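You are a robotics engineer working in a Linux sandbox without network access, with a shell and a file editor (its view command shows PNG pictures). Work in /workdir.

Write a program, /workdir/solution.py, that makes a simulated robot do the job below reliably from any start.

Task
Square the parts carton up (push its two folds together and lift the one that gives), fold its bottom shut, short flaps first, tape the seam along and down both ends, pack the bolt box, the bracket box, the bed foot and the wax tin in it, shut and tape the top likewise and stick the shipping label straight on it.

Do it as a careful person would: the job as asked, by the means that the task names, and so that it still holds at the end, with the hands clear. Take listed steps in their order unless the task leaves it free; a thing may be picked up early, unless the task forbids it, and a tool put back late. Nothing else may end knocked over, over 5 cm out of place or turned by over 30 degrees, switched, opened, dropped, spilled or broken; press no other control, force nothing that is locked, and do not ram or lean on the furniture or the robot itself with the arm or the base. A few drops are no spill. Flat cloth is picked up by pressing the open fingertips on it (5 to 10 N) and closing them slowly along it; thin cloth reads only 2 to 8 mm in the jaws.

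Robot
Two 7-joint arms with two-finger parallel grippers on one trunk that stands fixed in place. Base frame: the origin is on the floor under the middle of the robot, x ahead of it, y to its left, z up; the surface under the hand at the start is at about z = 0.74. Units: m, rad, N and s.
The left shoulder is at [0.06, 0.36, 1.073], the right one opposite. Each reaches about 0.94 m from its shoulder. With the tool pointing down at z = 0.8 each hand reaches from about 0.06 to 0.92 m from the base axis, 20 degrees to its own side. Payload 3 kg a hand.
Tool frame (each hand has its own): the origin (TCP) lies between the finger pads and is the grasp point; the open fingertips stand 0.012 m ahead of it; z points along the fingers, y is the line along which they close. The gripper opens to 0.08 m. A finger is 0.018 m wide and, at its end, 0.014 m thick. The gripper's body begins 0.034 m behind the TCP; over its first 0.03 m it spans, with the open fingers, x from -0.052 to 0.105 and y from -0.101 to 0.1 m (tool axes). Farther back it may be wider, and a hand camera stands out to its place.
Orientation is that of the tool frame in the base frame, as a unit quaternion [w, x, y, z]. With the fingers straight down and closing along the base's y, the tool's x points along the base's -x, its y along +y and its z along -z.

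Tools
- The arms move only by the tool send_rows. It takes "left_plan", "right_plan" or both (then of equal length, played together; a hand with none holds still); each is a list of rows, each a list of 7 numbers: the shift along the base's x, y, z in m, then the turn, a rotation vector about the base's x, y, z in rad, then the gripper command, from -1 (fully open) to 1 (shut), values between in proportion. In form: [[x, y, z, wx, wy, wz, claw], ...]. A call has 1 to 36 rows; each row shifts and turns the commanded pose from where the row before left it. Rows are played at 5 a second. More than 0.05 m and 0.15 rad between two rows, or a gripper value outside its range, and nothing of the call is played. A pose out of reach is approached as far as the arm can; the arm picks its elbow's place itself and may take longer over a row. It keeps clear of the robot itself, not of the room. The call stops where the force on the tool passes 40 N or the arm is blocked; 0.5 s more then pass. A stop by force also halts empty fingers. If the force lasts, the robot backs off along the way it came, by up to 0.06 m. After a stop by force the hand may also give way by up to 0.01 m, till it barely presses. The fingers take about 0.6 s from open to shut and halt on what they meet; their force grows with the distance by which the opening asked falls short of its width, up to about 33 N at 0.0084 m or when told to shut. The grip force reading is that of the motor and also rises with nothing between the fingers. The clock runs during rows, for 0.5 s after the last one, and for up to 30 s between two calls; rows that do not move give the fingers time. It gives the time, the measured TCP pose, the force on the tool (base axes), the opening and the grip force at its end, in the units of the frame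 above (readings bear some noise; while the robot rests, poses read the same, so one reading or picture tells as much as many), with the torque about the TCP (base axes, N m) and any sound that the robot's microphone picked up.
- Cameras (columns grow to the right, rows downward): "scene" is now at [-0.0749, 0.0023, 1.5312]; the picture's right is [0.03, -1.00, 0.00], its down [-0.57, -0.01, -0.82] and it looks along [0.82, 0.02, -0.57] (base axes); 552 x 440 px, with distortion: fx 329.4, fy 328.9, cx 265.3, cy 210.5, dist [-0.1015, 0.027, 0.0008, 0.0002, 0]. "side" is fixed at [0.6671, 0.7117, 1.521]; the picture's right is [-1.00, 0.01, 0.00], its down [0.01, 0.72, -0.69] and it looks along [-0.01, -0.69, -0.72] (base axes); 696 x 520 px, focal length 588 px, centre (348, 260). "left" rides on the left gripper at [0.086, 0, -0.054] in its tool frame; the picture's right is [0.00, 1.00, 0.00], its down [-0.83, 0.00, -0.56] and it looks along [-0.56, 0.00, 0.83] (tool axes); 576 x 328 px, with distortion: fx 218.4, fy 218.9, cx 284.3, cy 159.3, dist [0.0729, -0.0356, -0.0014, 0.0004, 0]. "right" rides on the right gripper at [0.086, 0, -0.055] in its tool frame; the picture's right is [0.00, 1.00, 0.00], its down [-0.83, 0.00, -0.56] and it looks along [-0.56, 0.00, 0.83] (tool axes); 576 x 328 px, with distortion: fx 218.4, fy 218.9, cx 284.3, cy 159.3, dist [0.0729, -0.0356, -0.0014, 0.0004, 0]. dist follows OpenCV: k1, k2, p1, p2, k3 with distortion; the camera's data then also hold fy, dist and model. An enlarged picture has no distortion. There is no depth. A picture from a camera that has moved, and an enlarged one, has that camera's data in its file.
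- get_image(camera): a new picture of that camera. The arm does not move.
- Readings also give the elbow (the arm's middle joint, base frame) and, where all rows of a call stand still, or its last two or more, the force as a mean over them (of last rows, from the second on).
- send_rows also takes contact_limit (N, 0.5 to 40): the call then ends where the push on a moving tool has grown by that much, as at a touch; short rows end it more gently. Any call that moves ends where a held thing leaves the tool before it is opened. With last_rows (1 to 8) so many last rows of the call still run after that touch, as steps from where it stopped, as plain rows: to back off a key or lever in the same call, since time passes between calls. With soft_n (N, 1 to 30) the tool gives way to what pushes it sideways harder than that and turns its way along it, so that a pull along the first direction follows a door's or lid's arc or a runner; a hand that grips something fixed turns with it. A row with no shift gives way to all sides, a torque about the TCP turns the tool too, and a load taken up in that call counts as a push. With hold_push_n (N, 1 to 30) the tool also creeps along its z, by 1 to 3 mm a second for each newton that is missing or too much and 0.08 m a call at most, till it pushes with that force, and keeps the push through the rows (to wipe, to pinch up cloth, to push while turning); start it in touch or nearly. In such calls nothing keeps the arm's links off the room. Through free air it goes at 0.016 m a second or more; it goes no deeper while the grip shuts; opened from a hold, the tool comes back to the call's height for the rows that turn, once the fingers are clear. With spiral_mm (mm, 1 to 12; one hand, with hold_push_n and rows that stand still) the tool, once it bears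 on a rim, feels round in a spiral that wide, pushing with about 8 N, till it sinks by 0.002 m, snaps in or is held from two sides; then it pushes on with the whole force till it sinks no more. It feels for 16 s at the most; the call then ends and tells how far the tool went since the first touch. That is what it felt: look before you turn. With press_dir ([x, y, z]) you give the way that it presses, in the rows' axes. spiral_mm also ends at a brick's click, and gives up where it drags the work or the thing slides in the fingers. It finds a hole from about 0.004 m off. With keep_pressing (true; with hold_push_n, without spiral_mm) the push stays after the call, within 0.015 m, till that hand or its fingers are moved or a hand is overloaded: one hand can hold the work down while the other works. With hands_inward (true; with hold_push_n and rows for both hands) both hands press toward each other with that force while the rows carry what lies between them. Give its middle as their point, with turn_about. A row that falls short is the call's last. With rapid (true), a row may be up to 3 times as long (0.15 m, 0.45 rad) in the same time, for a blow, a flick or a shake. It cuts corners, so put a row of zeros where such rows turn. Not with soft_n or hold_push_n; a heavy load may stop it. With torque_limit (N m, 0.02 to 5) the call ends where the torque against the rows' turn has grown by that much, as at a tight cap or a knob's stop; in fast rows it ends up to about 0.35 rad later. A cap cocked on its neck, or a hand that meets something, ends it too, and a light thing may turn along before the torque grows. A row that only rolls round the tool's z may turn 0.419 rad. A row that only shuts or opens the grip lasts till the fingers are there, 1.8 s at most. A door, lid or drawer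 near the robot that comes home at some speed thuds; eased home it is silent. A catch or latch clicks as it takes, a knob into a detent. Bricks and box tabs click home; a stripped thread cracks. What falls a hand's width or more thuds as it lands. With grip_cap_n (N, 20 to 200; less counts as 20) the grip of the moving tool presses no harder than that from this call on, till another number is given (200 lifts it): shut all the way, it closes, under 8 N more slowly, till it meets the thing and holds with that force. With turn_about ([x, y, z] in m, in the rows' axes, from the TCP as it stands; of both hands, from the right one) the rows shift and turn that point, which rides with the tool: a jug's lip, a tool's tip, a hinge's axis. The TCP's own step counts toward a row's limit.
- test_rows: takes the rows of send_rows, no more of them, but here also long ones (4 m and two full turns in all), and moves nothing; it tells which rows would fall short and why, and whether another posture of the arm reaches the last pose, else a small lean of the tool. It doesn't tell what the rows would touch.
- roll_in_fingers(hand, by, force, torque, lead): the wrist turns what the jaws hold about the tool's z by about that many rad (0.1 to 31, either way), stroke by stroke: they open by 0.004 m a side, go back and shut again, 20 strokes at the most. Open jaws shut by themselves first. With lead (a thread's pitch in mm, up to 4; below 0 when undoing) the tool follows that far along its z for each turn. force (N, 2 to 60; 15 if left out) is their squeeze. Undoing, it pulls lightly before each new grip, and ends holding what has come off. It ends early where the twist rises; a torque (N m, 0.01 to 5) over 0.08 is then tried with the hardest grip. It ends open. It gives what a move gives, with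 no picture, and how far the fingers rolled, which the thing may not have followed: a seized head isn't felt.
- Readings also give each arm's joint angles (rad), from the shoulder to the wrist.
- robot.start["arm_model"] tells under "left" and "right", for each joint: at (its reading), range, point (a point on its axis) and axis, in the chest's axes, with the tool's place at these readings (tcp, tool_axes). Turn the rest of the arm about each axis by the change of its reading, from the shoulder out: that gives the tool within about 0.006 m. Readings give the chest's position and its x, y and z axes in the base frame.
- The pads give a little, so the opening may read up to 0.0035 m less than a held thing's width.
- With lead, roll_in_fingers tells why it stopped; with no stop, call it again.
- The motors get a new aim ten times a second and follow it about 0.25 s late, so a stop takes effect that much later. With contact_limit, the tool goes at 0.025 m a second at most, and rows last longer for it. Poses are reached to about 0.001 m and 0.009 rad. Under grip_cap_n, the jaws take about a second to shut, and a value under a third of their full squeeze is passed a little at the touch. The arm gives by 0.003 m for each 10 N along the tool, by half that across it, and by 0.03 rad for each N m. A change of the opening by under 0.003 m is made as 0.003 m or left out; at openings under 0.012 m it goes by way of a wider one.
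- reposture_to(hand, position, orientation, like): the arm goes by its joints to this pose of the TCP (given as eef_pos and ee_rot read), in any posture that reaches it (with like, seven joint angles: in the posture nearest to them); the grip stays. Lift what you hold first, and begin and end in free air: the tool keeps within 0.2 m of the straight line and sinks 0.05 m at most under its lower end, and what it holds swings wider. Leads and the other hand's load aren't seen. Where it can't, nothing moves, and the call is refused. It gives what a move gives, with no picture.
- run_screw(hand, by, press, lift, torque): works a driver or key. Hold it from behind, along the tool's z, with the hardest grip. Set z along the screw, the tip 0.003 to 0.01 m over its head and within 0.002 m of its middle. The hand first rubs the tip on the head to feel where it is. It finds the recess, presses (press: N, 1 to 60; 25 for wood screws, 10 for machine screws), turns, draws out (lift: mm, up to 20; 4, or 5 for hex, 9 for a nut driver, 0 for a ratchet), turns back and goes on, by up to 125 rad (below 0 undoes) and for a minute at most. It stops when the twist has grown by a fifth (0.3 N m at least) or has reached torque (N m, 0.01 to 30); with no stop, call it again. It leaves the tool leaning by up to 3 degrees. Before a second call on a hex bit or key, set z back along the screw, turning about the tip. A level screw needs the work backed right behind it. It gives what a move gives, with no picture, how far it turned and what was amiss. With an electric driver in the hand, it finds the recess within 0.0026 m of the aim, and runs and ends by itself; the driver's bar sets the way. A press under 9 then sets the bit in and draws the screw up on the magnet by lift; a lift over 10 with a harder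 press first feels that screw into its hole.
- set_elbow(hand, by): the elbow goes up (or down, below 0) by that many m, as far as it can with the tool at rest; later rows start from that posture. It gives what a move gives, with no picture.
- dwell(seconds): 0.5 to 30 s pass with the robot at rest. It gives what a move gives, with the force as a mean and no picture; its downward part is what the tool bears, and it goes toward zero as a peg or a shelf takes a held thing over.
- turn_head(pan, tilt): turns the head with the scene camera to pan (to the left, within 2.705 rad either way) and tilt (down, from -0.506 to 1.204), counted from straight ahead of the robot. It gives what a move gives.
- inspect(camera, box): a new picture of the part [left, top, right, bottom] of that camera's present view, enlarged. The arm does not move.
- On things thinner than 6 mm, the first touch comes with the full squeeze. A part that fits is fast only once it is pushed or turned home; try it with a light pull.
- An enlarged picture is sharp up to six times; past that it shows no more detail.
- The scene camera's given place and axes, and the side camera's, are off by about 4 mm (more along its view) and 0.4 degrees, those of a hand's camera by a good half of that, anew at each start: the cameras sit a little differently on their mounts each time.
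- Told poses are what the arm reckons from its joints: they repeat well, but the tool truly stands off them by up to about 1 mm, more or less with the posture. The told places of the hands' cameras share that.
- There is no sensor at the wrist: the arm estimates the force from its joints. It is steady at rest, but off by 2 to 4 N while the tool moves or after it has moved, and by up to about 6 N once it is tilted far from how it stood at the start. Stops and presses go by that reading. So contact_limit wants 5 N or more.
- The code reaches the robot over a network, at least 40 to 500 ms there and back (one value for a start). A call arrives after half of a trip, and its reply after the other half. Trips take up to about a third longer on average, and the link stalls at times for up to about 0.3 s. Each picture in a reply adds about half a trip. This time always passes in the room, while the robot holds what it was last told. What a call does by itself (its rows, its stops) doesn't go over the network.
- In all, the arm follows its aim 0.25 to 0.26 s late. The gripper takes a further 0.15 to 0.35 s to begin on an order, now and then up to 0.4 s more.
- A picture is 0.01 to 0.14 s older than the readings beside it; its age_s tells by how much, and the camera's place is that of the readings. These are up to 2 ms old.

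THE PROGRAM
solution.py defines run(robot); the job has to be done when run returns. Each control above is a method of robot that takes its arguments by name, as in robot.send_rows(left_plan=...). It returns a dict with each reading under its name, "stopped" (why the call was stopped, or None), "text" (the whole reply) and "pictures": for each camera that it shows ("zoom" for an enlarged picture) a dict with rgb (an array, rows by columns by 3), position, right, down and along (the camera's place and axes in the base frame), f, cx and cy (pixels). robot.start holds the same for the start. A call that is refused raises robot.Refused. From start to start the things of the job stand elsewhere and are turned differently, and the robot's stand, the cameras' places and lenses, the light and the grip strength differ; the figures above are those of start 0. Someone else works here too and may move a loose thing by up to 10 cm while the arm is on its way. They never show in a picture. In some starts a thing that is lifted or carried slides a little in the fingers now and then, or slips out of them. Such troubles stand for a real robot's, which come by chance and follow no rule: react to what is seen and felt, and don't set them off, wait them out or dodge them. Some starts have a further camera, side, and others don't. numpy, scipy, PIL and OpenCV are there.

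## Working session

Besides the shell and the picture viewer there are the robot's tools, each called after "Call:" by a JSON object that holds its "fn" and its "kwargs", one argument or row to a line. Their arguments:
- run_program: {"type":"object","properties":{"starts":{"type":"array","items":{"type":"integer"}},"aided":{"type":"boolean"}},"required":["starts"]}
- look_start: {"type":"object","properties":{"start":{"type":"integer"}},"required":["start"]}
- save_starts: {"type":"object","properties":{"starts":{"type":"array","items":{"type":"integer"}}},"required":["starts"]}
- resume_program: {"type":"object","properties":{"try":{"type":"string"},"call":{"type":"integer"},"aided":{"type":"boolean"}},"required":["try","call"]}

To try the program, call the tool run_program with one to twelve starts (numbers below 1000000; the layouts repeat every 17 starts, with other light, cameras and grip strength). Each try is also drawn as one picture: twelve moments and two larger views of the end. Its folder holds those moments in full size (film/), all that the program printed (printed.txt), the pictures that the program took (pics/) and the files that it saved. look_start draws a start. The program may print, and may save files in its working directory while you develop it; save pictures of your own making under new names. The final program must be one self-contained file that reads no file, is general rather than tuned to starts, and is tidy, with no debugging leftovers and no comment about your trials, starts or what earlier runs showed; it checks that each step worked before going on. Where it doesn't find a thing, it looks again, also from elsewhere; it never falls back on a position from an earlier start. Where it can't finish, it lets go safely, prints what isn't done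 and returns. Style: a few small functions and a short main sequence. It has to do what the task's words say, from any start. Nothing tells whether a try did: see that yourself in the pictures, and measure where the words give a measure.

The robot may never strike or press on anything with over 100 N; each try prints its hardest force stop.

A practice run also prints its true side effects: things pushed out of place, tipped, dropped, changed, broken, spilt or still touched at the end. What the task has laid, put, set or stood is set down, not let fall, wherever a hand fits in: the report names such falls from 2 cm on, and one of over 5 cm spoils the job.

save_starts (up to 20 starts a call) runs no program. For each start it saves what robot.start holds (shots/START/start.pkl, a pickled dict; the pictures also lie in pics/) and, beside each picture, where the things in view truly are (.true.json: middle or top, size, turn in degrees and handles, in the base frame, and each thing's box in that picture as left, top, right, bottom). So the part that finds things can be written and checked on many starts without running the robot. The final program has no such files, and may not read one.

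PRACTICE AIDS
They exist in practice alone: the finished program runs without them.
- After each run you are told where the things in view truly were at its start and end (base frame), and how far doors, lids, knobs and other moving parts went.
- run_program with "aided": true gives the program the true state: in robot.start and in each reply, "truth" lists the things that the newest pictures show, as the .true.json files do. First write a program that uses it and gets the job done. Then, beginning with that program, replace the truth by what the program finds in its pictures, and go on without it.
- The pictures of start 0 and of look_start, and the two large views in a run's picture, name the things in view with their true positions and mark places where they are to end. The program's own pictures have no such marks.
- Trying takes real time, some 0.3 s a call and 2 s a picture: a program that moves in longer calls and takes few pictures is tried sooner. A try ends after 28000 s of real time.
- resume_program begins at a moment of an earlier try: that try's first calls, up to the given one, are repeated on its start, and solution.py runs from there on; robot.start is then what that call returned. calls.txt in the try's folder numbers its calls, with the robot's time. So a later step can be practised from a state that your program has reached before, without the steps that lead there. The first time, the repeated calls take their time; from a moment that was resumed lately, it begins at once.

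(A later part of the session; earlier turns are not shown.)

```bash
cd /workdir/dev/src; cat 70_job.py; cat 20_vision.py
```

```text
# ---------------------------------------------------------------- the job

FLAT, TUBE = Lying(0, 0), Lying(0, 0, yaw=90, opening=90)
# The angles of the long and the short flaps at each stage.
RAISED, SHORT_IN, FOLDED, TAPED = (0, 0), (0, 95), (40, 95), (90, 95)
HALF_OPENED, OPENED, OPENED_SHORT_IN = (SPREAD, 0), (SPREAD, -42), (SPREAD, 95)
VIEWPOINTS = (0.15, 0, -0.08), (0.02, 0.16, -0.05), (0.1, -0.07, -0.02), (-0.07, 0.05, 0)


class Job:
    """The robot and what it has seen."""

    def __init__(self, robot):
        self.rig = Rig(robot)
        self.scene = self.seen_at = self.carton = None
        self.loose = [GUN, FEEDER, *ITEMS]
        self.places, self.lies = {}, {}  # where, and which way up, each loose thing was last seen
        self.astray = set()              # the names of those that may have fallen
        self.contents = None             # how the carton looked inside before the last try at an item
        self.rim = UPSIDE_DOWN
        self.gun_rest = None
        self.room_made = 0               # how often the carton was shifted to get at something
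        self.label_reaches = cycle((0, 0.003, -0.003, 0.006))
        self.label_rubbed = False

    def scenes(self):
        """The table from above and then, for as long as more are asked for, also from elsewhere."""
        if self.seen_at is not self.rig.state:
            self.rig.home()
            self.scene, self.seen_at = Scene(self.rig.pictures(BOTH)), self.rig.state
        scene = self.scene
        yield scene
        for x, y, z in VIEWPOINTS:
            self.rig.move(left=shifted(HOME["left"], (x, y, z)), right=shifted(HOME["right"], (x, -y, z)))
            scene = Scene(self.rig.pictures(BOTH), scene.views)
            yield scene

    def see_carton(self, *stages):
        shapes = [stage if isinstance(stage, Lying) else Carton(0, 0, 0, self.rim, *stage) for stage in stages]
        for scene in self.scenes():
            self.carton = scene.carton(shapes)
            if self.carton:
                return self.carton
        raise Failed("cannot find the carton")

    def find(self, thing, scene):
        """Notes how and where the thing lies, if it is in view."""
        astray = thing.name in self.astray
        others = [(place, [corners(part) for part in parts])
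                  for place, parts in self.obstacles(thing, self.loose if astray else (GUN, FEEDER))]
        ways = [thing, *FALLEN.get(thing.name, [])] if astray else [thing]
        found = scene.thing(ways, [(self.carton, carton_solids(self.carton)), *others])
        if found:
            self.lies[thing.name], self.places[thing.name] = found
        return found

    def survey(self, needed):
        """Notes where the loose things are, and returns those that it does not see.

        Those that are `needed` are looked at from further sides if they are missing or seem to have fallen over.
        """
        unsure = self.loose
        for scene in self.scenes():
            missing = [thing for thing in unsure if not self.find(thing, scene)]
            unsure = [thing for thing in unsure if thing in needed
                      and (thing in missing or self.lies[thing.name] is not thing and len(scene.views) < 6)]
            if not unsure:
                break
        return missing

    def locate(self, *things):
        for thing in self.survey(things):
            if thing in things:
                raise Failed(f"cannot find the {thing.name}")

    def confirm(self, hand, thing):
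        """A close look from the hand that is about to take the thing."""
        place = self.places[thing.name]
        seen = Scene(self.rig.pictures([hand])).thing_near(self.lies[thing.name], place)
        if not seen or not seen.near(place, 0.018, 15):
            raise Snag(f"the {thing.name} is no longer there")
        self.astray.add(thing.name)
        return seen

    def obstacles(self, but=None, among=None):
        return [(self.places[thing.name], self.lies[thing.name].parts) for thing in among or self.loose
                if thing.name in self.places and thing is not but]

    def beside_gun(self):
        """The least y at which the standing carton is out of the gun's way."""
        return (self.gun_rest or self.places[GUN.name]).y + 0.245

    def spot(self):
        """The carton opened on the work spot: out of the gun's way, but no farther from the right shoulder."""
        aside = max(self.beside_gun() - SPOT.y, 0)
        return Carton(SPOT.x - 0.5 * aside, SPOT.y + aside, SPOT.yaw, UPRIGHT, *OPENED)

    def flat_spot(self):
        return Place(0.615, np.clip(self.beside_gun() + 0.035, -0.055, 0.11), 90)


def shift_carton(job, goal):
    job.contents = None
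    (drag_carton if abs(job.carton.long_flaps) > 20 else shift_by_flap)(job.rig, job.carton, goal)


def make_room(job, place):
    """Shifts the standing carton as far from `place` as the hands and the other things allow."""
    carton, body = job.carton, [Part(2 * HALF_L, 2 * HALF_W, WALL)]
    points = np.vstack([outline(*obstacle) for obstacle in job.obstacles()])
    goals = [replace(carton, x=x, y=y, yaw=SPOT.yaw)
             for x, y in product((0.645, 0.68, 0.715), np.arange(job.beside_gun(), 0.3, 0.03))]
    goals = [goal for goal in goals if goal.distance(carton) > 0.05
             and all(play(hand, on_long_flap(goal, side, 0, 0)) > 0.02 for hand, side in SIDE.items())
             and distances(points, [(carton.toward(goal, share), body) for share in (0.33, 0.67, 1)]).min() > 0.008]
    job.room_made += 1
    if not goals or job.room_made > 5:
        raise Failed("a thing that is needed stays out of sight or reach")
    shift_carton(job, max(goals, key=place.distance))


def move_item(job, item, grasp, way):
    rig, lie, clear = job.rig, job.lies[item.name], 0.88 if isinstance(job.carton, Lying) else 0.97
    rig.travel(clear, **{grasp.hand: shifted(grasp.pick, 0.035 * Z - 0.03 * grasp.pick.R[:, 2], OPEN)})
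    seen = job.confirm(grasp.hand, item)
    grasp = grasp._replace(pick=carried(grasp.pick, job.places.pop(item.name), seen))
    grip_item(rig, lie, seen, grasp.hand, grasp.pick)
    carry(rig, grasp, way, clear)
    if lie is item:
        job.astray.remove(item.name)


def free_places(job, start, obstacles):
    """Clear places on the table; first those that are roomy, near `start` and not across the carton from it."""
    points = np.array(list(product(np.arange(0.62, 0.87, 0.04), np.arange(-0.5, 0.51, 0.04), [TABLE])))
    clearance = np.minimum(distances(points, [*obstacles, as_obstacle(job.spot())]),
                           job.scene.inside_table(points) + 0.02)
    ways = np.linspace(start.point(), points, 8)
    across = np.min([distances(way, [as_obstacle(job.carton)]) for way in ways], axis=0) < 0.01
    cost = 0.15 * np.linalg.norm(points - start.point(), axis=1) - np.minimum(clearance, 0.11) + 0.03 * across
    return [Place(*points[k, :2]) for k in np.argsort(cost) if clearance[k] > 0.075]


def make_ready(job, item, room):
    """Returns True if the item can be packed at the work spot with this much room; else tips, fetches or drags it."""
    lie, place, others = job.lies[item.name], job.places[item.name], job.obstacles(but=item)
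    obstacles, nearer = [*others, as_obstacle(job.carton)], replace(place, x=place.x - 0.05)
    if on_edge(lie):
        tip_over(job.rig, lie, place, obstacles)
    elif plan_packing(item, place, job.spot(), others).room >= room:
        return True
    elif grasp := plan_fetching(item, place, job.spot(), obstacles, free_places(job, place, obstacles)):
        move_item(job, item, grasp, [0.04 * Z])
    elif place.x > 0.88 and distances(outline(nearer, lie.parts), obstacles).min() > 0.005:
        drag(job.rig, lie, place, nearer, obstacles)
    else:
        raise Cramped(place)


def restore_gun(job):
    """Makes the next move that brings a fallen gun back to where and how it lay."""
    lie, gun = job.lies[GUN.name], job.places[GUN.name]
    obstacles = [*job.obstacles(but=GUN), as_obstacle(job.carton, 0.015)]
    if on_edge(lie):
        return tip_over(job.rig, lie, gun, obstacles)
    room, pick, flip = plan_hanging(lie, gun, obstacles)
    if room < 0.002:
        return drag(job.rig, lie, gun, within_reach(lie, gun, obstacles), obstacles)
    job.rig.travel(1.05, right=shifted(pick, 0.035 * Z - 0.03 * pick.R[:, 2], OPEN))
    hang_and_lay(job.rig, carried(pick, gun, job.confirm("right", GUN)), laying_down(job.gun_rest, flip))


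def gun_in_place(job):
    """Whether the gun lies as it did or, if it is still to be used, near enough to that to be taken as it is."""
    gun = job.places[GUN.name]
    handy = (not job.scene.tape_along(job.carton)
             and room_at("right", on_gun(gun), [*job.obstacles(but=GUN), as_obstacle(job.carton)]) > 0.01)
    return job.lies[GUN.name] is GUN and gun.near(job.gun_rest or gun, 0.09 if handy else 0.035, 20, period=360)


def is_taped(job):
    carton = job.see_carton(TAPED)
    if not job.scene.tape_along(carton):
        return False
    job.rig.travel(**{hand: facing_end(carton, side) for hand, side in SIDE.items()})
    return Scene(job.rig.pictures(BOTH)).tape_down_ends(carton)


# Each step looks first. It returns True if it sees its work done, and otherwise does the next part of it.

def lay_out(job):
    """Brings the flat carton to where both hands get at its folds."""
    flat = job.see_carton(FLAT).flat()
    job.locate(*(thing for thing in job.loose if thing.name not in job.places))
    if flat.near(job.flat_spot(), 0.02, 6):
        return True
    job.rig.travel(**{hand: on_flat(flat, side, 0.12, OPEN) for hand, side in SIDE.items()})
    seen = Scene(job.rig.pictures(BOTH)).carton([FLAT])
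    if not seen or not seen.flat().near(flat, 0.02, 10):
        raise Snag("the carton is no longer there")
    slide_flat(job.rig, flat, job.flat_spot())


def gather(job):
    """While the carton is still flat, fetches the items that it would later bar the way to."""
    job.see_carton(FLAT)
    job.locate(*ITEMS)
    for item in sorted(ITEMS, key=lambda item: -job.places[item.name].x):
        with suppress(Cramped):
            if not make_ready(job, item, 0.005):
                return False
    return True


def square(job):
    lying = job.see_carton(FLAT, TUBE)
    if lying.opening > 75:
        return True
    if not lying.flat().near(job.flat_spot(), 0.04, 12):
        lay_out(job)
    else:
        break_open(job.rig, lying.flat())
        square_up(job.rig, job.see_carton(FLAT).flat())


def stand(job):
    carton = job.see_carton(FLAT, TUBE, RAISED)
    if isinstance(carton, Carton):
        return True
    if square(job):
        stand_up(job.rig, carton, job.spot())


def shut(job):
    carton = job.see_carton(RAISED, SHORT_IN, FOLDED, OPENED, OPENED_SHORT_IN)
    if carton.long_flaps > 20:
        return True
    if not carton.near(job.spot(), 0.015, 6):
        shift_carton(job, job.spot())
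    elif carton.short_flaps < 30:
        fold_short_flaps(job.rig, carton)
    else:
        fold_long_flaps(job.rig, carton)


def tape(job):
    rig, carton = job.rig, job.see_carton(FOLDED, TAPED)
    if GUN in job.survey([GUN]):
        raise Cramped(carton)
    if not gun_in_place(job):
        return restore_gun(job)
    if not carton.near(job.spot(), 0.028, 9):
        return drag_carton(rig, carton, job.spot())
    if is_taped(job):
        return True
    hold_shut(rig, carton)
    reach_gun(rig, job.places[GUN.name])
    gun = job.confirm("right", GUN)
    job.gun_rest = job.gun_rest or gun
    hold = grip_gun(rig, gun)
    try:
        lay_tape(rig, carton, lift_gun(rig, gun, hold))
    finally:
        rig.back_off(["left"])
        put_gun_back(rig, carton, job.gun_rest, hold)


def turn(job):
    carton = job.see_carton(TAPED)
    if np.median(job.scene.seam(carton)) < 0.28:
        job.rim = UPRIGHT
        return True
    turn_over(job.rig, carton, job.spot())


def spread(job):
    carton = job.see_carton(RAISED, HALF_OPENED, OPENED)
    if not carton.near(job.spot(), 0.015, 6):
        shift_carton(job, job.spot())
    elif carton.long_flaps > SPREAD + 20:
        spread_long_flaps(job.rig, carton)
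    elif carton.short_flaps > -22:
        spread_short_flaps(job.rig, carton)
    else:
        return True


def pack(job, item):
    carton = job.see_carton(OPENED)
    contents = job.scene.contents(carton)
    filled = job.contents is not None and (np.abs(contents - job.contents).max(axis=3) > 0.15).mean() > 0.05
    missing = item in job.survey([] if filled and item.name not in job.astray else [item])
    if missing and filled:
        job.loose.remove(item)
        job.contents = None
        return True
    job.contents = contents
    if missing:
        raise Cramped(carton)
    grasp = plan_packing(item, job.places[item.name], carton, job.obstacles(but=item))
    if grasp.room > 0.002 and not on_edge(job.lies[item.name]):
        move_item(job, item, grasp, way_into(carton, item))
    elif make_ready(job, item, 0.012 if carton.near(job.spot(), 0.015, 6) else 0.005):
        shift_carton(job, job.spot())


def label(job):
    rig, carton = job.rig, job.see_carton(TAPED)
    stuck = job.scene.thing_near(STUCK_LABEL, Place(*carton.point(0, LABEL_ACROSS)[:2], carton.yaw))
    if not stuck:
        job.locate(FEEDER)
        reach_label(rig, job.places[FEEDER.name])
        take_label(rig, job.places[FEEDER.name], next(job.label_reaches))
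        stick_label(rig, carton)
    elif not stuck.near(carton, 0.08, 8):
        raise Failed("the label sits askew")
    elif job.label_rubbed:
        return True
    rub_label(rig, carton)
    job.label_rubbed = True


STEPS = [("lay the flat carton out", lay_out), ("bring the parts within reach", gather),
         ("square the carton up", square), ("stand it on end", stand),
         ("fold its bottom shut", shut), ("tape the bottom", tape),
         ("turn the carton over", turn), ("open its top", spread),
         *((f"pack the {item.name}", partial(pack, item=item)) for item in ITEMS),
         ("fold the top shut", shut), ("tape the top", tape), ("stick the label on", label)]


def attempt(job, step):
    try:
        return step(job)
    except Cramped as cramped:
        return make_room(job, *cramped.args)


def complete(job, step):
    """Repeats the step till it sees its work done, backing off after each snag."""
    snags = []
    for _ in range(30):
        try:
            if attempt(job, step):
                return
        except (Snag, job.rig.robot.Refused) as snag:
            snags.append(snag)
            job.rig.back_off()
            if len(snags) > 9:
                break
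    raise Failed(snags[-1] if snags else "it does not come out right")


def run(robot):
    job = Job(robot)
    for number, (_, step) in enumerate(STEPS):
        try:
            complete(job, step)
        except Failed as reason:
            with suppress(Snag, robot.Refused):
                job.rig.home()
            print(f"Stopped: {reason}. Not done:", "; ".join(name for name, _ in STEPS[number:]))
            return
    print("The carton is packed, taped and labelled.")


# ---------------------------------------------------------------- seeing

GRID_STEP = 0.005
GRID = np.stack(np.meshgrid(np.arange(0.45, 1.005, GRID_STEP), np.arange(-0.7, 0.7, GRID_STEP), [TABLE],
                            indexing="ij"), -1)[:, :, 0]


def ramp(value, none, full):
    return np.clip((value - none) / (full - none), 0, 1)


def colour_shares(redder, bluer, lighter):
    """How much each pixel is of each colour, given the logarithms of how it differs from the table."""
    warm = ramp(redder, 0.12, 0.22)
    shares = {"red": ramp(redder, 0.42, 0.62) * ramp(bluer, -0.3, -0.2),
              "orange": warm * ramp(bluer, -0.36, -0.46),
              "white": ramp(lighter, -0.05, 0.2) * ramp(bluer, 0.02, 0.1) * ramp(redder, 0.35, 0.25),
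              "blue": ramp(bluer - redder, 0.1, 0.25),
              "green": ramp(redder, -0.05, -0.14) * ramp(bluer, 0.05, -0.05),
              "grey": ramp(redder, 0.04, 0.09) * ramp(redder, 0.26, 0.2) * ramp(bluer, -0.14, -0.06)
              * ramp(lighter, -0.1, -0.3)}
    shares["table"] = np.clip(1 - warm - sum(shares.values()), 0, 1)
    shares["brown"] = np.clip(warm - shares["red"] - shares["white"], 0, 1)
    shares["metal"] = ramp(redder, 0.04, 0.08) * ramp(redder, 0.32, 0.26) * ramp(bluer, -0.08, -0.02)
    return shares


class Picture:
    """A picture from a hand's camera, without its distortion and in logarithms of its colours."""

    def __init__(self, picture):
        self.position = np.array(picture["position"])
        lens = np.array([[picture["f"], 0, picture["cx"]], [0, picture["fy"], picture["cy"]], [0, 0, 1]])
        self.matrix = lens @ [picture["right"], picture["down"], picture["along"]]
        rgb = cv2.undistort(picture["rgb"], lens, np.array(picture["dist"], float))
        self.filled = rgb.max(axis=2) > 0
        self.channels = cv2.split(np.log(cv2.GaussianBlur(rgb.astype(np.float32), (0, 0), 0.6) + 8))

    def project(self, points):
        image = (points - self.position) @ self.matrix.T
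        return image[..., :2] / np.maximum(image[..., 2:], 0.01)

    def sample(self, image, points):
        return cv2.remap(image, self.project(points).astype(np.float32), None, cv2.INTER_LINEAR)

    def near_dark_lines(self):
        """1 on thin dark lines, falling to 0 at 40 pixels from them."""
        darker = cv2.morphologyEx(self.channels[0], cv2.MORPH_BLACKHAT, np.ones((13, 13)))
        lines = cv2.erode(np.uint8(darker > 0.3), np.ones((2, 2))) & self.filled
        return cv2.GaussianBlur(ramp(cv2.distanceTransform(1 - lines, cv2.DIST_L2, 5), 40, 0), (0, 0), 2)


class View(Picture):
    """A picture of the table, sorted into colours."""

    def __init__(self, picture):
        super().__init__(picture)
        red, green, blue = self.channels
        self.colour = np.dstack([red - green, blue - green, green])
        slope = np.hypot(*np.gradient(green))
        self.edges = cv2.GaussianBlur(ramp(slope, 0.01, 0.08), (0, 0), 1.5)

        rows, columns = np.indices(green.shape)
        rays = np.dstack([columns, rows, np.ones_like(rows)]) @ np.linalg.inv(self.matrix).T
        self.ground = (self.position + rays * (TABLE - self.position[2]) / np.minimum(rays[..., 2:], -1e-3))[..., :2]
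        fingers = (rows > picture["cy"] + 0.27 * picture["f"]) & (np.abs(columns - picture["cx"]) > 0.3 * picture["f"])
        usable = ~fingers & self.filled & (np.abs(self.ground - [0.85, 0]) < [0.45, 0.8]).all(axis=2)

        greenish = usable & (red - green < 0.04) & (blue - green < -0.08)
        if greenish.mean() < 0.02:
            raise Snag("the table is out of sight")
        self.colour -= np.median(self.colour[greenish], axis=0)
        self.shares = colour_shares(*cv2.split(self.colour))

        bare = usable & (self.shares["table"] > 0.9) & (self.colour[..., 2] > -0.6)
        self.outline = cv2.convexHull(cv2.findNonZero(cv2.erode(bare.astype(np.uint8), np.ones((7, 7)))))[:, 0]
        self.whole = np.ones_like(green)
        self.known = usable * cv2.fillConvexPoly(np.zeros_like(green), self.outline, 1)

    def paint(self, place, coats):
        """Fills the outline of each (corners, image) pair from its image; gives the patch and where it lies."""
        turn, origin, size = spin(Z, place.yaw).T, place.point(), self.known.shape[::-1]
        hulls = [cv2.convexHull(np.int32(16 * self.project(origin + solid @ turn)))[:, 0] for solid, _ in coats]
        pixels = np.clip(np.vstack(hulls) // 16, 0, np.subtract(size, 2))
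        (left, top), (right, bottom) = pixels.min(axis=0), pixels.max(axis=0) + 2
        window = np.s_[top:bottom, left:right]
        patch = np.zeros_like(self.known[window])
        for hull, (_, image) in zip(hulls, coats):
            mask = cv2.fillConvexPoly(np.zeros(patch.shape, np.uint8), hull - 16 * np.int32([left, top]), 1, shift=4)
            cv2.copyTo(image[window], mask, patch)
        return patch, window

    def total(self, place, coats):
        return float(self.paint(place, coats)[0].sum())

    def edges_around(self, place, flap):
        """The length, in pixels, over which edges show on the four sides of a flap."""
        points = place.points(np.linspace(flap, flap[[1, 3, 0, 2]], 25))
        lengths = np.linalg.norm(np.diff(self.project(points), axis=0), axis=2)
        return float((self.sample(self.edges, points)[1:] * lengths).sum())

    def evidence(self, colours, known):
        """For a thing of these colours: 1 where they show, -1 on the bare table, a little against on other things."""
        own = np.minimum(sum(self.shares[name] for name in colours), 1)
        return known * (1.3 * own - 0.7 * self.shares["table"] - 0.3)

    def likely_places(self, thing, known):
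        """The few places at which all of the thing's colours show, with bare table around them."""
        main = box_around(thing.coats[0][1])
        points, radius = GRID + main.height * Z, main.width / 2
        likely = np.minimum(disc_mean(self.sample(self.shares["table"], points), 3 * radius), 0.4)
        likely *= GRID[..., 0] < thing.farthest
        for colours, _ in thing.coats[:2]:
            likely *= disc_mean(self.sample(known * sum(self.shares[name] for name in colours), points), 1.2 * radius)
        peaks, least = [], 0.2 * likely.max()
        while len(peaks) < 3 and likely.max() > max(least, 1e-3):
            peaks.append(GRID.reshape(-1, 3)[likely.argmax()])
            likely[np.linalg.norm(GRID - peaks[-1], axis=2) < 3 * radius] = 0
        return [[Place(*Place(x, y, yaw).point(-main.along, -main.across)[:2], yaw) for yaw in thing.headings]
                for x, y, _ in peaks]

    def scoring(self, thing, known):
        """A function that sums up the evidence for the thing being at a place."""
        return partial(self.total, coats=[(solid, self.evidence(colours, known)) for colours, solid in thing.coats])

    def fit(self, thing, known, starts, expected):
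        """The best place for the thing near these starts, and how well its `expected` pixels match: 1 at the most."""
        score = self.scoring(thing, known)
        _, rough = max((climb(score, start, dict(x=0.008, y=0.008), 1) for start in starts), key=itemgetter(0))
        top, best = climb(score, rough, dict(x=0.006, y=0.006, yaw=6 * (len(thing.headings) > 1)))
        return best, top / max(self.total(best, [(solid, expected) for _, solid in thing.coats]), 50)

    def apart_from(self, others):
        """The known part of the picture without the `others`, which are (place, solids) pairs."""
        known = self.known.copy()
        for place, solids in others:
            patch, window = self.paint(place, [(solid, self.whole) for solid in solids])
            known[window] *= 1 - patch
        return cv2.erode(known, np.ones((5, 5)))

    def search(self, thing, known):
        """Fits the thing wherever it may be."""
        for starts in self.likely_places(thing, known):
            place, match = self.fit(thing, known, starts, self.whole)
            table, around = (self.total(place, [(corners(part, 0.015), image) for part in thing.parts]
                                        + [(corners(part), 0 * image) for part in thing.parts])
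                             for image in (known * self.shares["table"], known))
            if place.point(thing.parts[0].along, thing.parts[0].across)[0] < thing.farthest:
                in_view = self.sample(self.whole, place.points(thing.coats[0][1])[None]).mean()
                yield place, in_view * match * min(table / (0.7 * around + 30), 1) ** 2


def climb(score, start, steps, rounds=4):
    """Changes the fields named in `steps`, by ever smaller steps, while the score rises."""
    best, top = start, score(start)
    for scale in 0.5 ** np.arange(rounds):
        before = -np.inf
        while top > before:
            before = top
            for (field, step), sign in product(steps.items(), (scale, -scale)):
                trial = replace(best, **{field: getattr(best, field) + sign * step})
                if (value := score(trial)) > top:
                    best, top = trial, value
    return top, best


def disc_mean(image, radius):
    reach = round(radius / GRID_STEP)
    disc = cv2.getStructuringElement(cv2.MORPH_ELLIPSE, (2 * reach + 1,) * 2).astype(np.float32)
    return cv2.filter2D(image, -1, disc / disc.sum(), borderType=cv2.BORDER_CONSTANT)


class Scene:
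    """Finds things by fitting their silhouettes to the colours in some views."""

    def __init__(self, pictures, earlier_views=()):
        self.views = [*earlier_views, *map(View, pictures)]

    def inside_table(self, points):
        bare = [view.ground[row, column] for view in self.views for column, row in view.outline]
        table = cv2.convexHull(np.float32(bare))
        return np.array([cv2.pointPolygonTest(table, point[:2], True) for point in points])

    def carton(self, shapes):
        """The carton, in the one of these shapes that fits best; flaps that are not shut may stand at any angle."""
        evidence = [view.evidence(["brown"], view.known) for view in self.views]

        def covered(carton, images=evidence):
            if isinstance(carton, Lying) and carton.opening > 20 and abs(wrap(carton.yaw - 90, 180)) > 50:
                return -np.inf           # it looks much the same crosswise, but is opened with an end toward the robot
            solids = carton_solids(carton)
            return sum(view.total(carton, [(solid, image) for solid in solids])
                       for view, image in zip(self.views, images))

        def score(carton):
            flaps = carton_solids(carton)[1:]
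            return covered(carton) + 4 * sum(view.edges_around(carton, flap) for flap in flaps for view in self.views)

        brown = sum(view.sample(image, GRID) for view, image in zip(self.views, evidence))
        x, y, _ = GRID.reshape(-1, 3)[disc_mean(brown, 0.12).argmax()]
        fits = []
        for shape in shapes:
            _, centred = climb(covered, replace(shape, x=x, y=y), dict(x=0.02, y=0.02), 1)
            _, rough = max((climb(covered, replace(centred, yaw=yaw), dict(x=0.016, y=0.016, yaw=8), 3)
                            for yaw in range(0, 180, 30)), key=itemgetter(0))
            bends = (dict(opening=8) if isinstance(shape, Lying) else
                     dict(long_flaps=16, short_flaps=16) if shape.long_flaps < 90 else {})
            fits.append(climb(score, rough, dict(x=0.006, y=0.006, yaw=3, **bends)))
        _, best = max(fits, key=itemgetter(0))
        if covered(best) > 0.6 * covered(best, [view.known for view in self.views]) > 2000:
            return best.facing(90 if isinstance(best, Lying) else SPOT.yaw)

    def thing(self, ways, others):
        """In which of these ways a thing lies, as all views have it, and where, as the nearer camera sees it."""
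        views, found = [(view, view.apart_from(others)) for view in self.views], []
        for way in ways:
            fits = [(match - 0.5 * abs(place.y - view.position[1]), place)
                    for view, known in views for place, match in view.search(way, known) if match > 0.35]
            if fits:
                _, place = max(fits, key=itemgetter(0))
                evidence = sum(view.scoring(way, known)(place) for view, known in views)
                found.append((evidence * (1.25 if way is ways[0] else 1), way, place))
        return max(found, key=itemgetter(0))[1:] if found else None

    def thing_near(self, thing, place):
        fits = [view.fit(thing, view.known, [place], 0.8 * view.known + 0.2) for view in self.views]
        place, match = max(fits, key=itemgetter(1))
        return place if match > 0.35 else None

    def yellowing(self, carton, along, down=0.0):
        """How much yellower than the card on both sides the seam is there, or the end wall `down` from it."""
        points = np.array([[carton.point(along, across + offset, carton.rim + CARD - down)
                            for offset in (-0.008, 0, 0.008)] for across in (-0.055, 0, 0.055)])
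        view = min(self.views, key=lambda view: np.linalg.norm(view.position - points[1, 1]))
        left, middle, right = np.median(view.sample(view.colour, points)[..., 1], axis=1)
        return min(left, right) - middle

    def seam(self, carton):
        return [self.yellowing(carton, along) for along in np.linspace(-0.09, 0.09, 10)]

    def tape_along(self, carton):
        return min(self.seam(carton)) > 0.12

    def tape_down_ends(self, carton):
        return all(self.yellowing(carton, side * (HALF_L + CARD / 2), down) > 0.12
                   for side, down in product((1, -1), (0.025, 0.04)))

    def contents(self, carton):
        """The colours, in each view, of the part of the carton in which the items are stacked."""
        points = np.array([[carton.point(along, across, TABLE + 0.04) for along in np.linspace(-0.03, 0.03, 13)]
                           for across in np.linspace(-0.07, 0.07, 29)])
        return np.array([view.sample(view.colour, points) for view in self.views])
```

```bash
cd /workdir; python /tmp/w/ends.py 071; cat /tmp/w/ends.py; ls runs/071_start241; cat dev/src/90_dev.py
```

```text
# the last two-camera look, and the looks at the end walls, of each start of a run
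import sys
exec(open('/tmp/w/lp.py').read())
rows=[]
for d in sorted(glob.glob('/workdir/runs/%s_start*'%sys.argv[1])):
    P=pics(os.path.basename(d)); im=cv2.imread(P[-1]); j=load(P[-1]); pic=Picture(j)
    u,v=pic.project(np.array([0.65,0.05,0.83])).astype(int); u=np.clip(u,110,466); v=np.clip(v,80,248)
    c=cv2.resize(im[v-80:v+80,u-110:u+110],None,fx=1.45,fy=1.45,interpolation=cv2.INTER_CUBIC)
    cv2.putText(c,d.split('start')[1],(4,20),0,0.7,(255,255,255),2); rows.append(c)
rows+=[0*rows[0]]*(-len(rows)%4)
cv2.imwrite('/tmp/m.png',np.vstack([np.hstack(rows[k:k+4]) for k in range(0,len(rows),4)]))
calls.txt
film
film.png
pics
printed.txt
solution.py


# ================================================================ development harness
import pickle, time, sys, os
np.set_printoptions(precision=3, suppress=True, linewidth=200)
_LOG = open('log.txt', 'w')
def log(*a): print(*a, file=_LOG, flush=True)
FIRST = 0; LAST = 99; EXTRA_CAMS = (); CALLS = [0]
_move = Rig.move
def _logged(self, *a, **k):
    try:
        _move(self, *a, **k)
    except Snag as e:
        f = sys._getframe(1)
        while f.f_code.co_name in ('both', 'travel', 'grip', 'press', '_press_logged', 'feel_end', 'press_roller', '<lambda>'): f = f.f_back
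        log('!  STOP', f.f_code.co_name, f.f_lineno, 'call', CALLS[0], str(e)[:200]); raise
    finally:
        f = sys._getframe(1)
        while f.f_code.co_name in ('both', 'travel', 'grip', 'press', '_press_logged', 'feel_end', 'press_roller', '<lambda>'): f = f.f_back
        o = '.%5.1f #%d %s%s' % (self.state['t'], CALLS[0], f.f_code.co_name[:12], '' if sys._getframe(1) is f else '/' + sys._getframe(1).f_code.co_name[:2])
        show = False
        for h in SIDE:
            if h in k:
                F = np.array(self.state[h + '_wrist_force']); e = (self.pose(h).p - self.aim[h].p) * 1e3
                r = Rotation.from_matrix(self.pose(h).R @ self.aim[h].R.T).magnitude()
                if np.abs(F).max() > 5 or np.abs(e).max() > 2.5 or r > 0.04 or sys._getframe(1).f_code.co_name == 'grip':
                    show = True
                    o += ' %s F%d,%d,%d e%.0f,%.0f,%.0f g%.1f' % (h[0], *F.round(), *e, self.gap(h) * 1e3) + (' r%.2f' % r if r > 0.04 else '')
        snd = [l for l in self.state['text'].split('\n') if 'sound' in l or 'short' in l]
        if show or snd: log(('!' if snd else '') + o, *[x[:100] for x in snd])
Rig.move = _logged
_N = [0]; TRUTH = {}; SEEN = {}
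def _pictures(self, cameras):
    T = {}; P = {}
    for c in (*cameras, *(EXTRA_CAMS if len(cameras) > 1 else ())):
        r = self.robot.get_image(camera=c); t = r.get('truth') or []
        for x in (t.get('things', []) if isinstance(t, dict) else t): T[x['name']] = x
        P[c] = r['pictures'][c]
    _N[0] += 1; TRUTH.clear(); TRUTH.update(T); tag = sys._getframe(1).f_code.co_name
    pickle.dump((P, T, {h: (*self.pose(h)[:2], self.gap(h)) for h in SIDE}, STEP[0]), open('L%02d_%s.pkl' % (_N[0], STEP[0]), 'wb'))
    o = ''
    for k, x in T.items():
        if 'centre' in x and 'tilt' in x and not k.startswith('parts carton'):
            v = np.r_[x['centre'], x['yaw'], x['tilt']]
            if k in SEEN and (np.abs(v - SEEN[k])[:3].max() > 0.004 or abs(v[4] - SEEN[k][4]) > 5): o += ' | %s %.3f,%.3f,%.3f y%.0f t%.0f' % (k, *v)
            SEEN[k] = v
    if 'parts carton' in T: o = fmt(true_any(T)) + o
    log('%5.1f #%d L%02d %s %s' % (self.state['t'], CALLS[0], _N[0], STEP[0] + ('' if tag == 'scenes' else '*'), o))
    return [P[c] for c in cameras]
Rig.pictures = _pictures
def true_any(T):
    f = T['parts carton']; c = np.array(f['centre'])
    a = next((v['now'] if ('left' in k or 'right' in k) else 180 - v['now'] for k, v in T.items() if k.endswith('wall') and 'now' in v), None)
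    if not 60 < f['tilt'] < 120:
        p = Place(*c[:2], f['yaw']).facing(90); a = 0 if a is None else a
        return Lying(*p.point(-0.075 * cos(a))[:2], p.yaw, a)
    a = 88 if a is None else a
    n = spin(Z, f['yaw']) @ Y
    n = n * np.sign(n @ (np.mean([v.get('centre', v.get('top')) for k, v in T.items() if k.startswith('parts carton ') and 'front' not in k] or [c], 0) - c))
    down = c[2] > 0.83; u = np.cross(n, Z) * (1 if down else -1)
    m = c + HALF_W * (n * sin(a) + u * cos(a)); w = 'bottom' if down else 'top'
    def mean(*names):
        v = [T['parts carton %s %s flap' % (k, w)]['now'] for k in names if 'parts carton %s %s flap' % (k, w) in T]
        return float(np.mean(v)) if v else 90.
    return Carton(m[0], m[1], f['yaw'], UPSIDE_DOWN if down else UPRIGHT, mean('front', 'back'), mean('left', 'right')).facing(-45)
def fmt(p): return ' '.join('%s%.3f' % (k[:1], v) if k in ('x', 'y') else '%s%.0f' % (k[:2], v) if k != 'rim' else 'UP' if v < 0.88 else 'DN' for k, v in vars(p).items())
_see=Job.see_carton
def _see_logged(self, *stages):
    f = _see(self, *stages); o = '   saw ' + fmt(f).replace(' sk0', '')
    if 'parts carton' in TRUTH:
        c = true_any(TRUTH); e = 1e3 * (f.x - c.x), 1e3 * (f.y - c.y), wrap(f.yaw - c.yaw, 180)
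        o = ('!' if np.hypot(*e[:2]) > 6 or abs(e[2]) > 3 or type(f) != type(c) else ' ') + '  saw %s e%.0f,%.0f,%.1f' % (fmt(f).split(' ', 3)[3].replace(' sk0', ''), *e)
    log(o); return f
Job.see_carton = _see_logged
def _err(thing, p):
    x = TRUTH.get(thing.name)
    if not x or not p: return None
    return 1e3 * (p.x - x['centre'][0]), 1e3 * (p.y - x['centre'][1]), wrap(p.yaw - x['yaw'], 360 if thing is GUN else 180) * (len(thing.headings) > 1)
_find = Job.find
def _find_logged(self, thing, scene):
    r = _find(self, thing, scene); p = r and r[1]; e = _err(thing, p)
    if r and (r[0] is not thing or thing is GUN and self.gun_rest and not p.near(self.gun_rest, 0.02, 10, 360)): log('!  FALLEN', thing.name, [w is r[0] for w in (thing, *FALLEN.get(thing.name, []))].index(True), len(scene.views), fmt(p))
    elif e and (np.hypot(*e[:2]) > 12 or abs(e[2]) > 8): log('!  found', thing.name, 'e%.0f,%.0f,%.0f' % e)
    return r
Job.find = _find_logged
_near = Scene.thing_near
def _near_logged(self, thing, place):
    p = _near(self, thing, place); e = _err(FEEDER if thing is STUCK_LABEL else thing, p)
    log('   near', thing.name, p and 'moved %.0f,%.0f,%.0f' % (1e3 * (p.x - place.x), 1e3 * (p.y - place.y), p.yaw - place.yaw), 'e%.1f,%.1f,%.1f' % e if e else ''); return p
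Scene.thing_near = _near_logged
for _name, _st in (('seam', [(a, 0) for a in np.linspace(-0.09, 0.09, 10)]), ('tape_down_ends', [(sd * 0.1136, d) for sd in (1, -1) for d in (0.015, 0.025, 0.04, 0.055)])):
    def _w(self, c, f=getattr(Scene, _name), st=_st, n=_name):
        log('  ', n, *['%d' % (100 * self.yellowing(c, *a)) for a in st]); return f(self, c)
    setattr(Scene, _name, _w)
_pack = pack
def pack(job, item):
    if job.contents is not None:
        next(job.scenes()); c = job.scene.contents(job.scene.carton([Carton(0, 0, 0, job.rim, *OPENED)]))
        log('   changed', (np.abs(c - job.contents).max(axis=3) > 0.15).mean(axis=(1, 2)).round(2))
    return _pack(job, item)
STEPS = [(n, partial(pack, item=st.keywords['item']) if isinstance(st, partial) else st) for n, st in STEPS]
_see_hold = see_hold; TOP = [0]; _climb = climb
def climb(*a):
    r = _climb(*a); TOP[0] = r[0]; return r
_see_label = see_label
def see_label(rig, label):
    p = _see_label(rig, label); e = _err(FEEDER, p); log('   label', e and 'e%.1f,%.1f,%.1f' % e, 'm%.2f' % TOP[0]); return p
_make_room = make_room
def make_room(job, place):
    log('!  CRAMPED', fmt(place)); _make_room(job, place)
for _name in 'tip_over', 'drag', 'hang_and_lay', 'drag_carton':
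    def _w(*a, f=globals()[_name], n=_name):
        log('!  ' + n, *[fmt(x) for x in a if isinstance(x, Place)]); return f(*a)
    globals()[_name] = _w
def true_hold(rig):
    x = TRUTH.get(GUN.name)
    if not x: return ''
    P = rig.pose('right'); fr = P.R @ tool(90, -67).T; c, h = [1e3 * fr.T @ (np.array(v) - P.p) for v in (x['centre'], x['handles'][0])]
    return 'true al%.1f y%.1f sag%.1f' % (11 - (c[2] + h[2]) / 2, c[1], -np.degrees(np.arctan2(h[1] - c[1], h[2] - c[2])))
def see_hold(rig, start, **k):
    h = _see_hold(rig, start, **k); log('   hold al%.1f ac%.1f up%.1f sag%.1f' % (1e3 * h.along, 1e3 * h.across, 1e3 * h.up, h.sag), true_hold(rig), 'gap %.1f m%.2f' % (1e3 * rig.gap('right'), TOP[0])); return h
_lay = lay_tape
def lay_tape(rig, carton, hold):
    _lay(rig, carton, hold)
_press = Rig.press
def _press_logged(self, hand, pose, give, *a):
    d = _press(self, hand, pose, give, *a)
    if a: log('   felt wall %.1f' % (1e3 * d - 11))
    return d
Rig.press = _press_logged
_stick = stick_label
def stick_label(rig, carton):
    rig.pictures(['left']); _stick(rig, carton)
def project(P, pts):
    d = np.asarray(pts, float) - P['position']
    z = d @ P['along']; x = d @ P['right'] / z; y = d @ P['down'] / z
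    if P.get('dist') is not None:
        k1, k2, p1, p2, k3 = P['dist']; r2 = x * x + y * y; s = 1 + k1 * r2 + k2 * r2 * r2 + k3 * r2 ** 3
        x, y = x * s + 2 * p1 * x * y + p2 * (r2 + 2 * x * x), y * s + p1 * (r2 + 2 * y * y) + 2 * p2 * x * y
    return np.stack([P['cx'] + P['f'] * x, P['cy'] + P.get('fy', P['f']) * y], -1)
STEP = ['']
_complete = complete
def complete(job, step):
    STEP[0] = getattr(step, '__name__', None) or 'pack' + step.keywords['item'].name[:3].strip()
    def logged(job):
        try: return step(job)
        except (Snag, job.rig.robot.Refused) as e: log('!  SNAG', type(e).__name__, str(e)[:200]); raise
    _complete(job, logged)
_move_item = move_item
def move_item(job, item, g, *a):
    lean = [np.degrees(np.arcsin(p.R[2, 0])) for p in (g.pick, g.put)]
    log('   grasp %s %s y%d>%d d%d>%d roll%d r%d to %s' % (item.name, g.hand[0], wrist_yaw(g.hand, g.pick.R), wrist_yaw(g.hand, g.put.R), *np.round(lean), np.degrees(np.arcsin(g.pick.R[2, 1])), 1e3 * g.room, g.put.p))
    _move_item(job, item, g, *a)
class Counted:
    def __init__(s, robot): s._r = robot; s.start = robot.start; s.Refused = robot.Refused
    def __getattr__(s, name):
        def call(**k):
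            CALLS[0] += 1; return getattr(s._r, name)(**k)
        return call
def prepare(job): pass
def finish(job): pass
def run(robot):
    robot = Counted(robot)
    if 'left_eef_pos' not in robot.start: robot.start = robot.dwell(seconds=0.5)
    job = Job(robot); rig = job.rig
    for h in SIDE:
        rig.aim[h] = rig.aim[h]._replace(gap=SHUT if rig.state[h + '_grasp_force'] > 10 else min(rig.gap(h), OPEN))
    try:
        prepare(job)
        for _, step in STEPS[FIRST:LAST]: complete(job, step)
        finish(job); log('DONE t=%.0f' % rig.state['t'])
    except Exception as e:
        import traceback; tb = traceback.extract_tb(e.__traceback__)
        log('! EXC', repr(e)[:200], [(f.name, f.lineno) for f in tb][1:])
```

View /tmp/m.png

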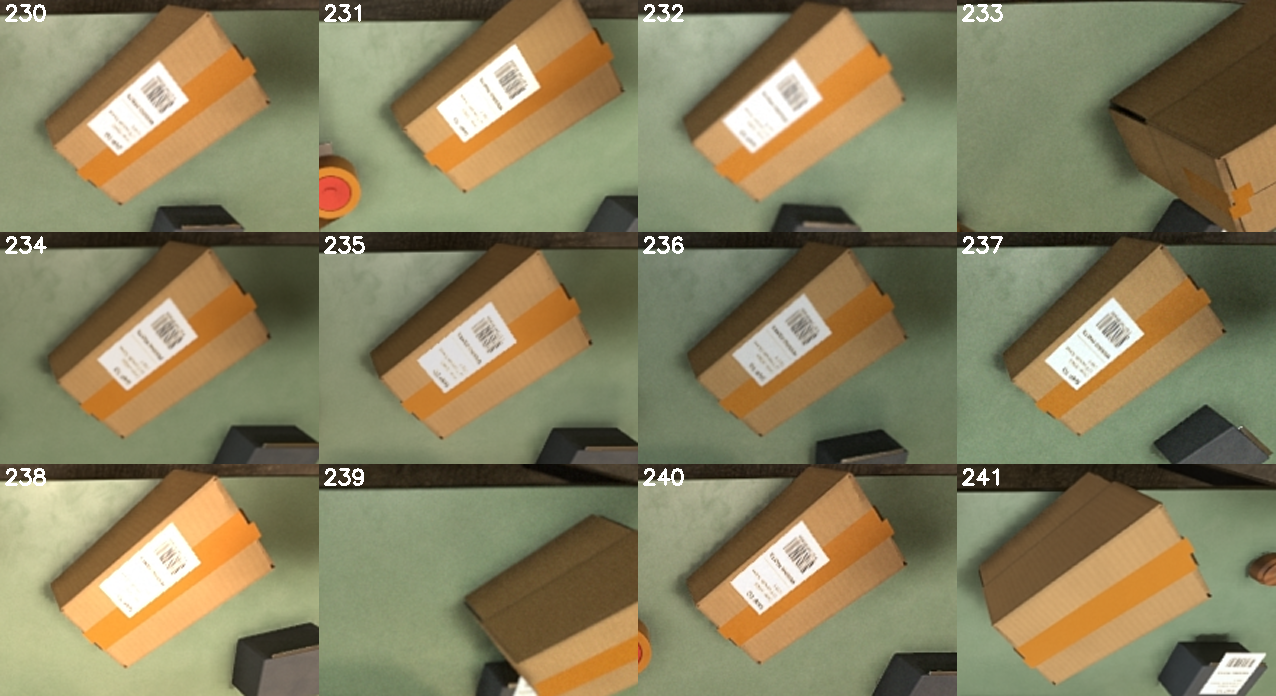

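```bash
cd /workdir; sed -n 85,135p runs/071_start241/calls.txt | cut -c1-170; cat runs/071_start241/printed.txt | head
```

```text
85 206.3 s dwell
86 206.8 s get_image
87 208.6 s send_rows
88 209.7 s send_rows
89 212.2 s send_rows
90 214.8 s send_rows
91 216.5 s set_elbow
92 218.9 s send_rows
93 220.6 s set_elbow
94 223.3 s send_rows
95 224.7 s set_elbow
96 226.4 s dwell
97 226.8 s get_image
98 228.3 s send_rows
99 229.4 s send_rows
100 231.7 s send_rows
101 237.1 s send_rows
102 238.5 s set_elbow
103 240.1 s send_rows
104 241.2 s send_rows
105 244.7 s send_rows
106 252.8 s send_rows
107 254.3 s send_rows
108 255.4 s send_rows
109 257.9 s send_rows
110 261.0 s send_rows
111 262.5 s send_rows
112 265.3 s send_rows
113 267.2 s send_rows
114 268.8 s dwell
115 269.2 s get_image
116 272.7 s send_rows
117 274.1 s set_elbow
118 282.3 s send_rows
119 284.4 s send_rows
120 286.4 s send_rows
121 289.1 s send_rows
122 295.9 s send_rows
123 299.9 s reposture_to
124 303.6 s reposture_to
125 304.0 s get_image
126 304.5 s get_image
127 309.3 s send_rows
128 309.7 s get_image
129 310.3 s get_image
130 315.9 s send_rows
131 316.3 s get_image
132 316.9 s get_image
133 323.4 s send_rows
134 323.7 s get_image
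135 324.2 s get_image
Stopped: a thing that is needed stays out of sight or reach. Not done: tape the bottom; turn the carton over; open its top; pack the bolt box; pack the bracket box; pack the bed foot; pack the wax tin; fold the top shut; tape the top; stick the label on
```

```bash
cd /workdir; cat dev/src/50_pack.py | sed -n 1,110p; cat /tmp/w/lp.py; cat dev/t32.py; cat /tmp/w/f5.py
```

```text
# ---------------------------------------------------------------- planning grasps

def balls(xs, ys, zs, radius):
    return [(x, y, z, radius) for x in xs for y in ys for z in zs]


# The hand as balls in the tool frame: body, camera, plug, last link and, at the end, the fingers.
HAND = np.array(balls((-0.018, 0, 0.018), np.linspace(-0.089, 0.089, 11), (-0.046, -0.07, -0.093), 0.012)
                + balls((0.079, 0.095), (-0.006, 0.006), (-0.059, -0.072), 0.011)
                + balls((-0.041,), (-0.03, 0, 0.03), (-0.053, -0.07), 0.012)
                + balls((0,), (0,), (-0.15, -0.18, -0.21), 0.052)
                + balls((0,), (-0.045, 0.045), (0.002, -0.012, -0.027), 0.01))
FLOOR = TABLE + CARD

# The hand only fits into the carton with its fingers closing along it, so the items make two stacks at its middle.
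# For each item: its place across the carton, the height at which it is let go, the hand's turn and its leans.
Stowage = namedtuple("Stowage", "across release turn leans")
STOWAGE = {"bolt box": Stowage(0.031, FLOOR + 0.006, -90, (25, 30)),
           "bracket box": Stowage(0.034, FLOOR + 0.038, 90, (-5, 0)),
           "bed foot": Stowage(-0.045, FLOOR + 0.013, 90, (25,)),
           "wax tin": Stowage(-0.044, FLOOR + 0.041, 90, (15, 20))}

Grasp = namedtuple("Grasp", "hand pick put room")


def hand_points(pose):
    points = HAND[:, :3].copy()
    if pose.gap == SHUT:
        points[-6:, 1] *= 0.15
    return pose.p + points @ pose.R.T


def forearm_points(hand, pose):
    """The wrist's centre, and the forearm's end, which carries it from one side."""
    centre = wrist(hand, pose)
    aside = np.cross(centre - pose.p, pose.R[:, 2])
    return [centre, centre + 0.08 * SIDE[hand] * aside / np.linalg.norm(aside)]


def play(hand, pose):
    """How far the arm is from being stretched straight, and its wrist from its stops in turning and bending."""
    span, fingers = wrist(hand, pose) - SHOULDER[hand], pose.R[:, 2]
    length, heading = np.linalg.norm(span), np.arctan2(span[1], span[0])
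    twist = abs(SIDE[hand] * (wrist_yaw(hand, pose.R) - np.degrees(heading)) + 45)
    forearm_slope = np.arcsin(span[2] / length) - np.arccos(min((length ** 2 + 0.0475) / (0.786 * length), 1))
    bend = forearm_slope + np.arctan2(-fingers[2], fingers[:2] @ [np.cos(heading), np.sin(heading)])
    return min(reach_left(hand, pose), 0.002 * (145 - twist), 0.05 * (bend + 0.2))


def distances(points, obstacles):
    """Each point's distance from the nearest of the obstacles, which are (place, parts) pairs."""
    gaps = []
    for place, parts in obstacles:
        for part in parts:
            d = np.abs((points - place.point(part.along, part.across)) @ spin(Z, place.yaw))
            if part.round:
                d[:, 0], d[:, 1] = np.hypot(d[:, 0], d[:, 1]), 0
            gaps.append(np.linalg.norm(np.maximum(d - [part.length / 2, part.width / 2, part.height], 0), axis=1))
    return np.min(gaps, axis=0)


def outline(place, parts):
    return place.points(np.vstack([corners(part) for part in parts]))


def room_at(hand, pose, obstacles):
    """The least margin that the arm has in this pose: in its reach, over the table and among the obstacles."""
    reach = play(hand, pose)
    if reach < 0:
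        return reach
    points, radii = np.vstack([forearm_points(hand, pose), hand_points(pose)]), np.r_[0.06, 0.055, HAND[:, 3]]
    return min(reach, (points[:, 2] - radii - TABLE)[:-6].min(), (distances(points, obstacles) - radii).min())


def on_item(item, point, yaw, lean, offset=0.0, roll=0):
    """The hand high up on an item that stands on `point`."""
    part = item.parts[0]
    height = max(part.height - (0.008 if roll else 0.003),
                 0.004 + 0.012 * cos(lean) + 0.009 * abs(sin(lean)) + 0.048 * abs(sin(roll)))
    return Pose(point + spin(Z, yaw) @ [offset, 0, height], tool(yaw, 0, roll) @ spin(Y, lean))


def best_of(options):
    """Of (grasp, cost) pairs, the grasp with the most room that reaches least toward the back of the table."""
    def merit(option):
        (hand, pick, put, room), cost = option
        outermost = (hand_points(pick)[:, 0] + HAND[:, 3]).max()
        turning = abs(wrist_yaw(hand, pick.R) - wrist_yaw(hand, put.R))
        return min(room, 0.012) + 0.1 * min(room, 0.04) - 0.15 * max(outermost - 0.95, 0) - 1.5e-5 * turning - cost

    return max(options, key=merit)[0]


def plan_packing(item, place, carton, obstacles):
    """Chooses the hand, its heading and its lean for taking the item straight into the carton."""
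    part, (across, release, turn, leans) = item.parts[0], STOWAGE[item.name]
    headings, offsets = (range(0, 360, 15), [0]) if part.round else ([place.yaw, place.yaw + 180], [0, -0.012, 0.012])
    obstacles, options = [*obstacles, as_obstacle(carton)], []
    for hand, yaw, lean, offset, tilt in product(SIDE, headings, leans, offsets, (0, -10, 10)):
        pick = on_item(item, place.point(), yaw, lean + tilt, offset)
        put = on_item(item, carton.point(0, across, release + abs(sin(tilt)) * part.length / 4),
                      carton.yaw + turn, lean, offset)
        room = min(play(hand, put), room_at(hand, pick, obstacles))
        options.append((Grasp(hand, pick, put, room), 0.3 * abs(offset) + 0.0005 * abs(tilt)))
    return best_of(options)


def plan_fetching(item, place, carton, obstacles, free_places):
import glob,json,numpy as np,cv2,os,pickle
exec(''.join(open(f).read() for f in sorted(glob.glob('/workdir/dev/src/[1-8]*.py'))))
cv2.setNumThreads(1)
np.set_printoptions(precision=3,suppress=True,linewidth=200)
def load(f):
    j=json.load(open(f[:-4]+'.json')); j['rgb']=cv2.imread(f)[:,:,::-1].copy(); return j
def pics(run):
    return [f for f in sorted(glob.glob('/workdir/runs/%s/pics/*.png'%run),key=lambda f:int(os.path.basename(f).split('_')[0])) if not os.path.basename(f).startswith('000')]
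def fmt(p): return p and ' '.join('%s%.3f' % (k[:1], v) if k in ('x', 'y') else '%s%.0f' % (k[:2], v) if k != 'rim' else 'UP' if v < 0.88 else 'DN' for k, v in vars(p).items())

FIRST=0; LAST=0
def snap(rig,tag):
    P=rig.pictures(['scene','side','right']); log(tag,'gap',rig.gap('right'),TRUTH.get(GUN.name))
def prepare(job):
    rig=job.rig; rest=Place(0.764,-0.271,10); hold=Hold()
    snap(rig,'after path')
    rig.move(right=on_gun(rest, hold), speed=0.008); snap(rig,'down')
    rig.grip("right", 0.06); snap(rig,'open')
    rig.move(right=[on_gun(rest, hold, back=0.07), on_gun(rest, up=0.2)], speed=0.03); snap(rig,'back')
    rig.travel(**{hand: HOME[hand] for hand in BOTH}); snap(rig,'home')
    rig.home(); snap(rig,'unwound')
import sys
exec(open('/tmp/w/lp.py').read())
def pic(run,n): return load(glob.glob(f'/workdir/runs/{run}/pics/{n:03d}_*.png')[0])
SETS={'241':('071_start241',[(157,158),(160,161),(164,165),(167,168),(170,171)]),'233':('071_start233',[(168,169),(172,173),(175,176),(182,183),(185,187)]),
      '239':('071_start239',[(140,141),(143,144),(146,147)]),'206':('065_start206',None)}
WAYS=[GUN,*FALLEN[GUN.name]]
def show(key,out):
    run,prs=SETS[key]; tiles=[]; scene=None
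    for a,b in prs:
        P=[pic(run,a),pic(run,b)]; s=Scene(P)
        c=s.carton([Carton(0,0,0,UPSIDE_DOWN,*TAPED)])
        r=s.thing(WAYS,[(c,carton_solids(c))])
        print(key,a,fmt(c),'|',r and ([w is r[0] for w in WAYS].index(True),fmt(r[1])),[[ '%.2f'%m for _,m in s.views[1].search(w,s.views[1].known)] for w in WAYS],flush=True)
        p,v=P[1],s.views[1]
        lens=np.array([[p["f"],0,p["cx"]],[0,p["fy"],p["cy"]],[0,0,1]])
        im=cv2.undistort(p['rgb'],lens,np.array(p['dist'],float))[:,:,::-1].copy()
        cs,_=cv2.findContours(np.uint8(v.known>0),cv2.RETR_LIST,cv2.CHAIN_APPROX_SIMPLE); cv2.drawContours(im,cs,-1,(255,255,0),1)
        if r:
            for _,sol in r[0].coats: cv2.polylines(im,[cv2.convexHull(np.int32(v.project(r[1].points(sol))))],True,(255,0,0),1)
        tiles.append(im[:,130:430])
    return np.hstack(tiles+[0*tiles[0]]*(5-len(tiles)))
if __name__=='__main__': cv2.imwrite('/tmp/a.png',np.vstack([show(k,0) for k in sys.argv[1:]]))
```

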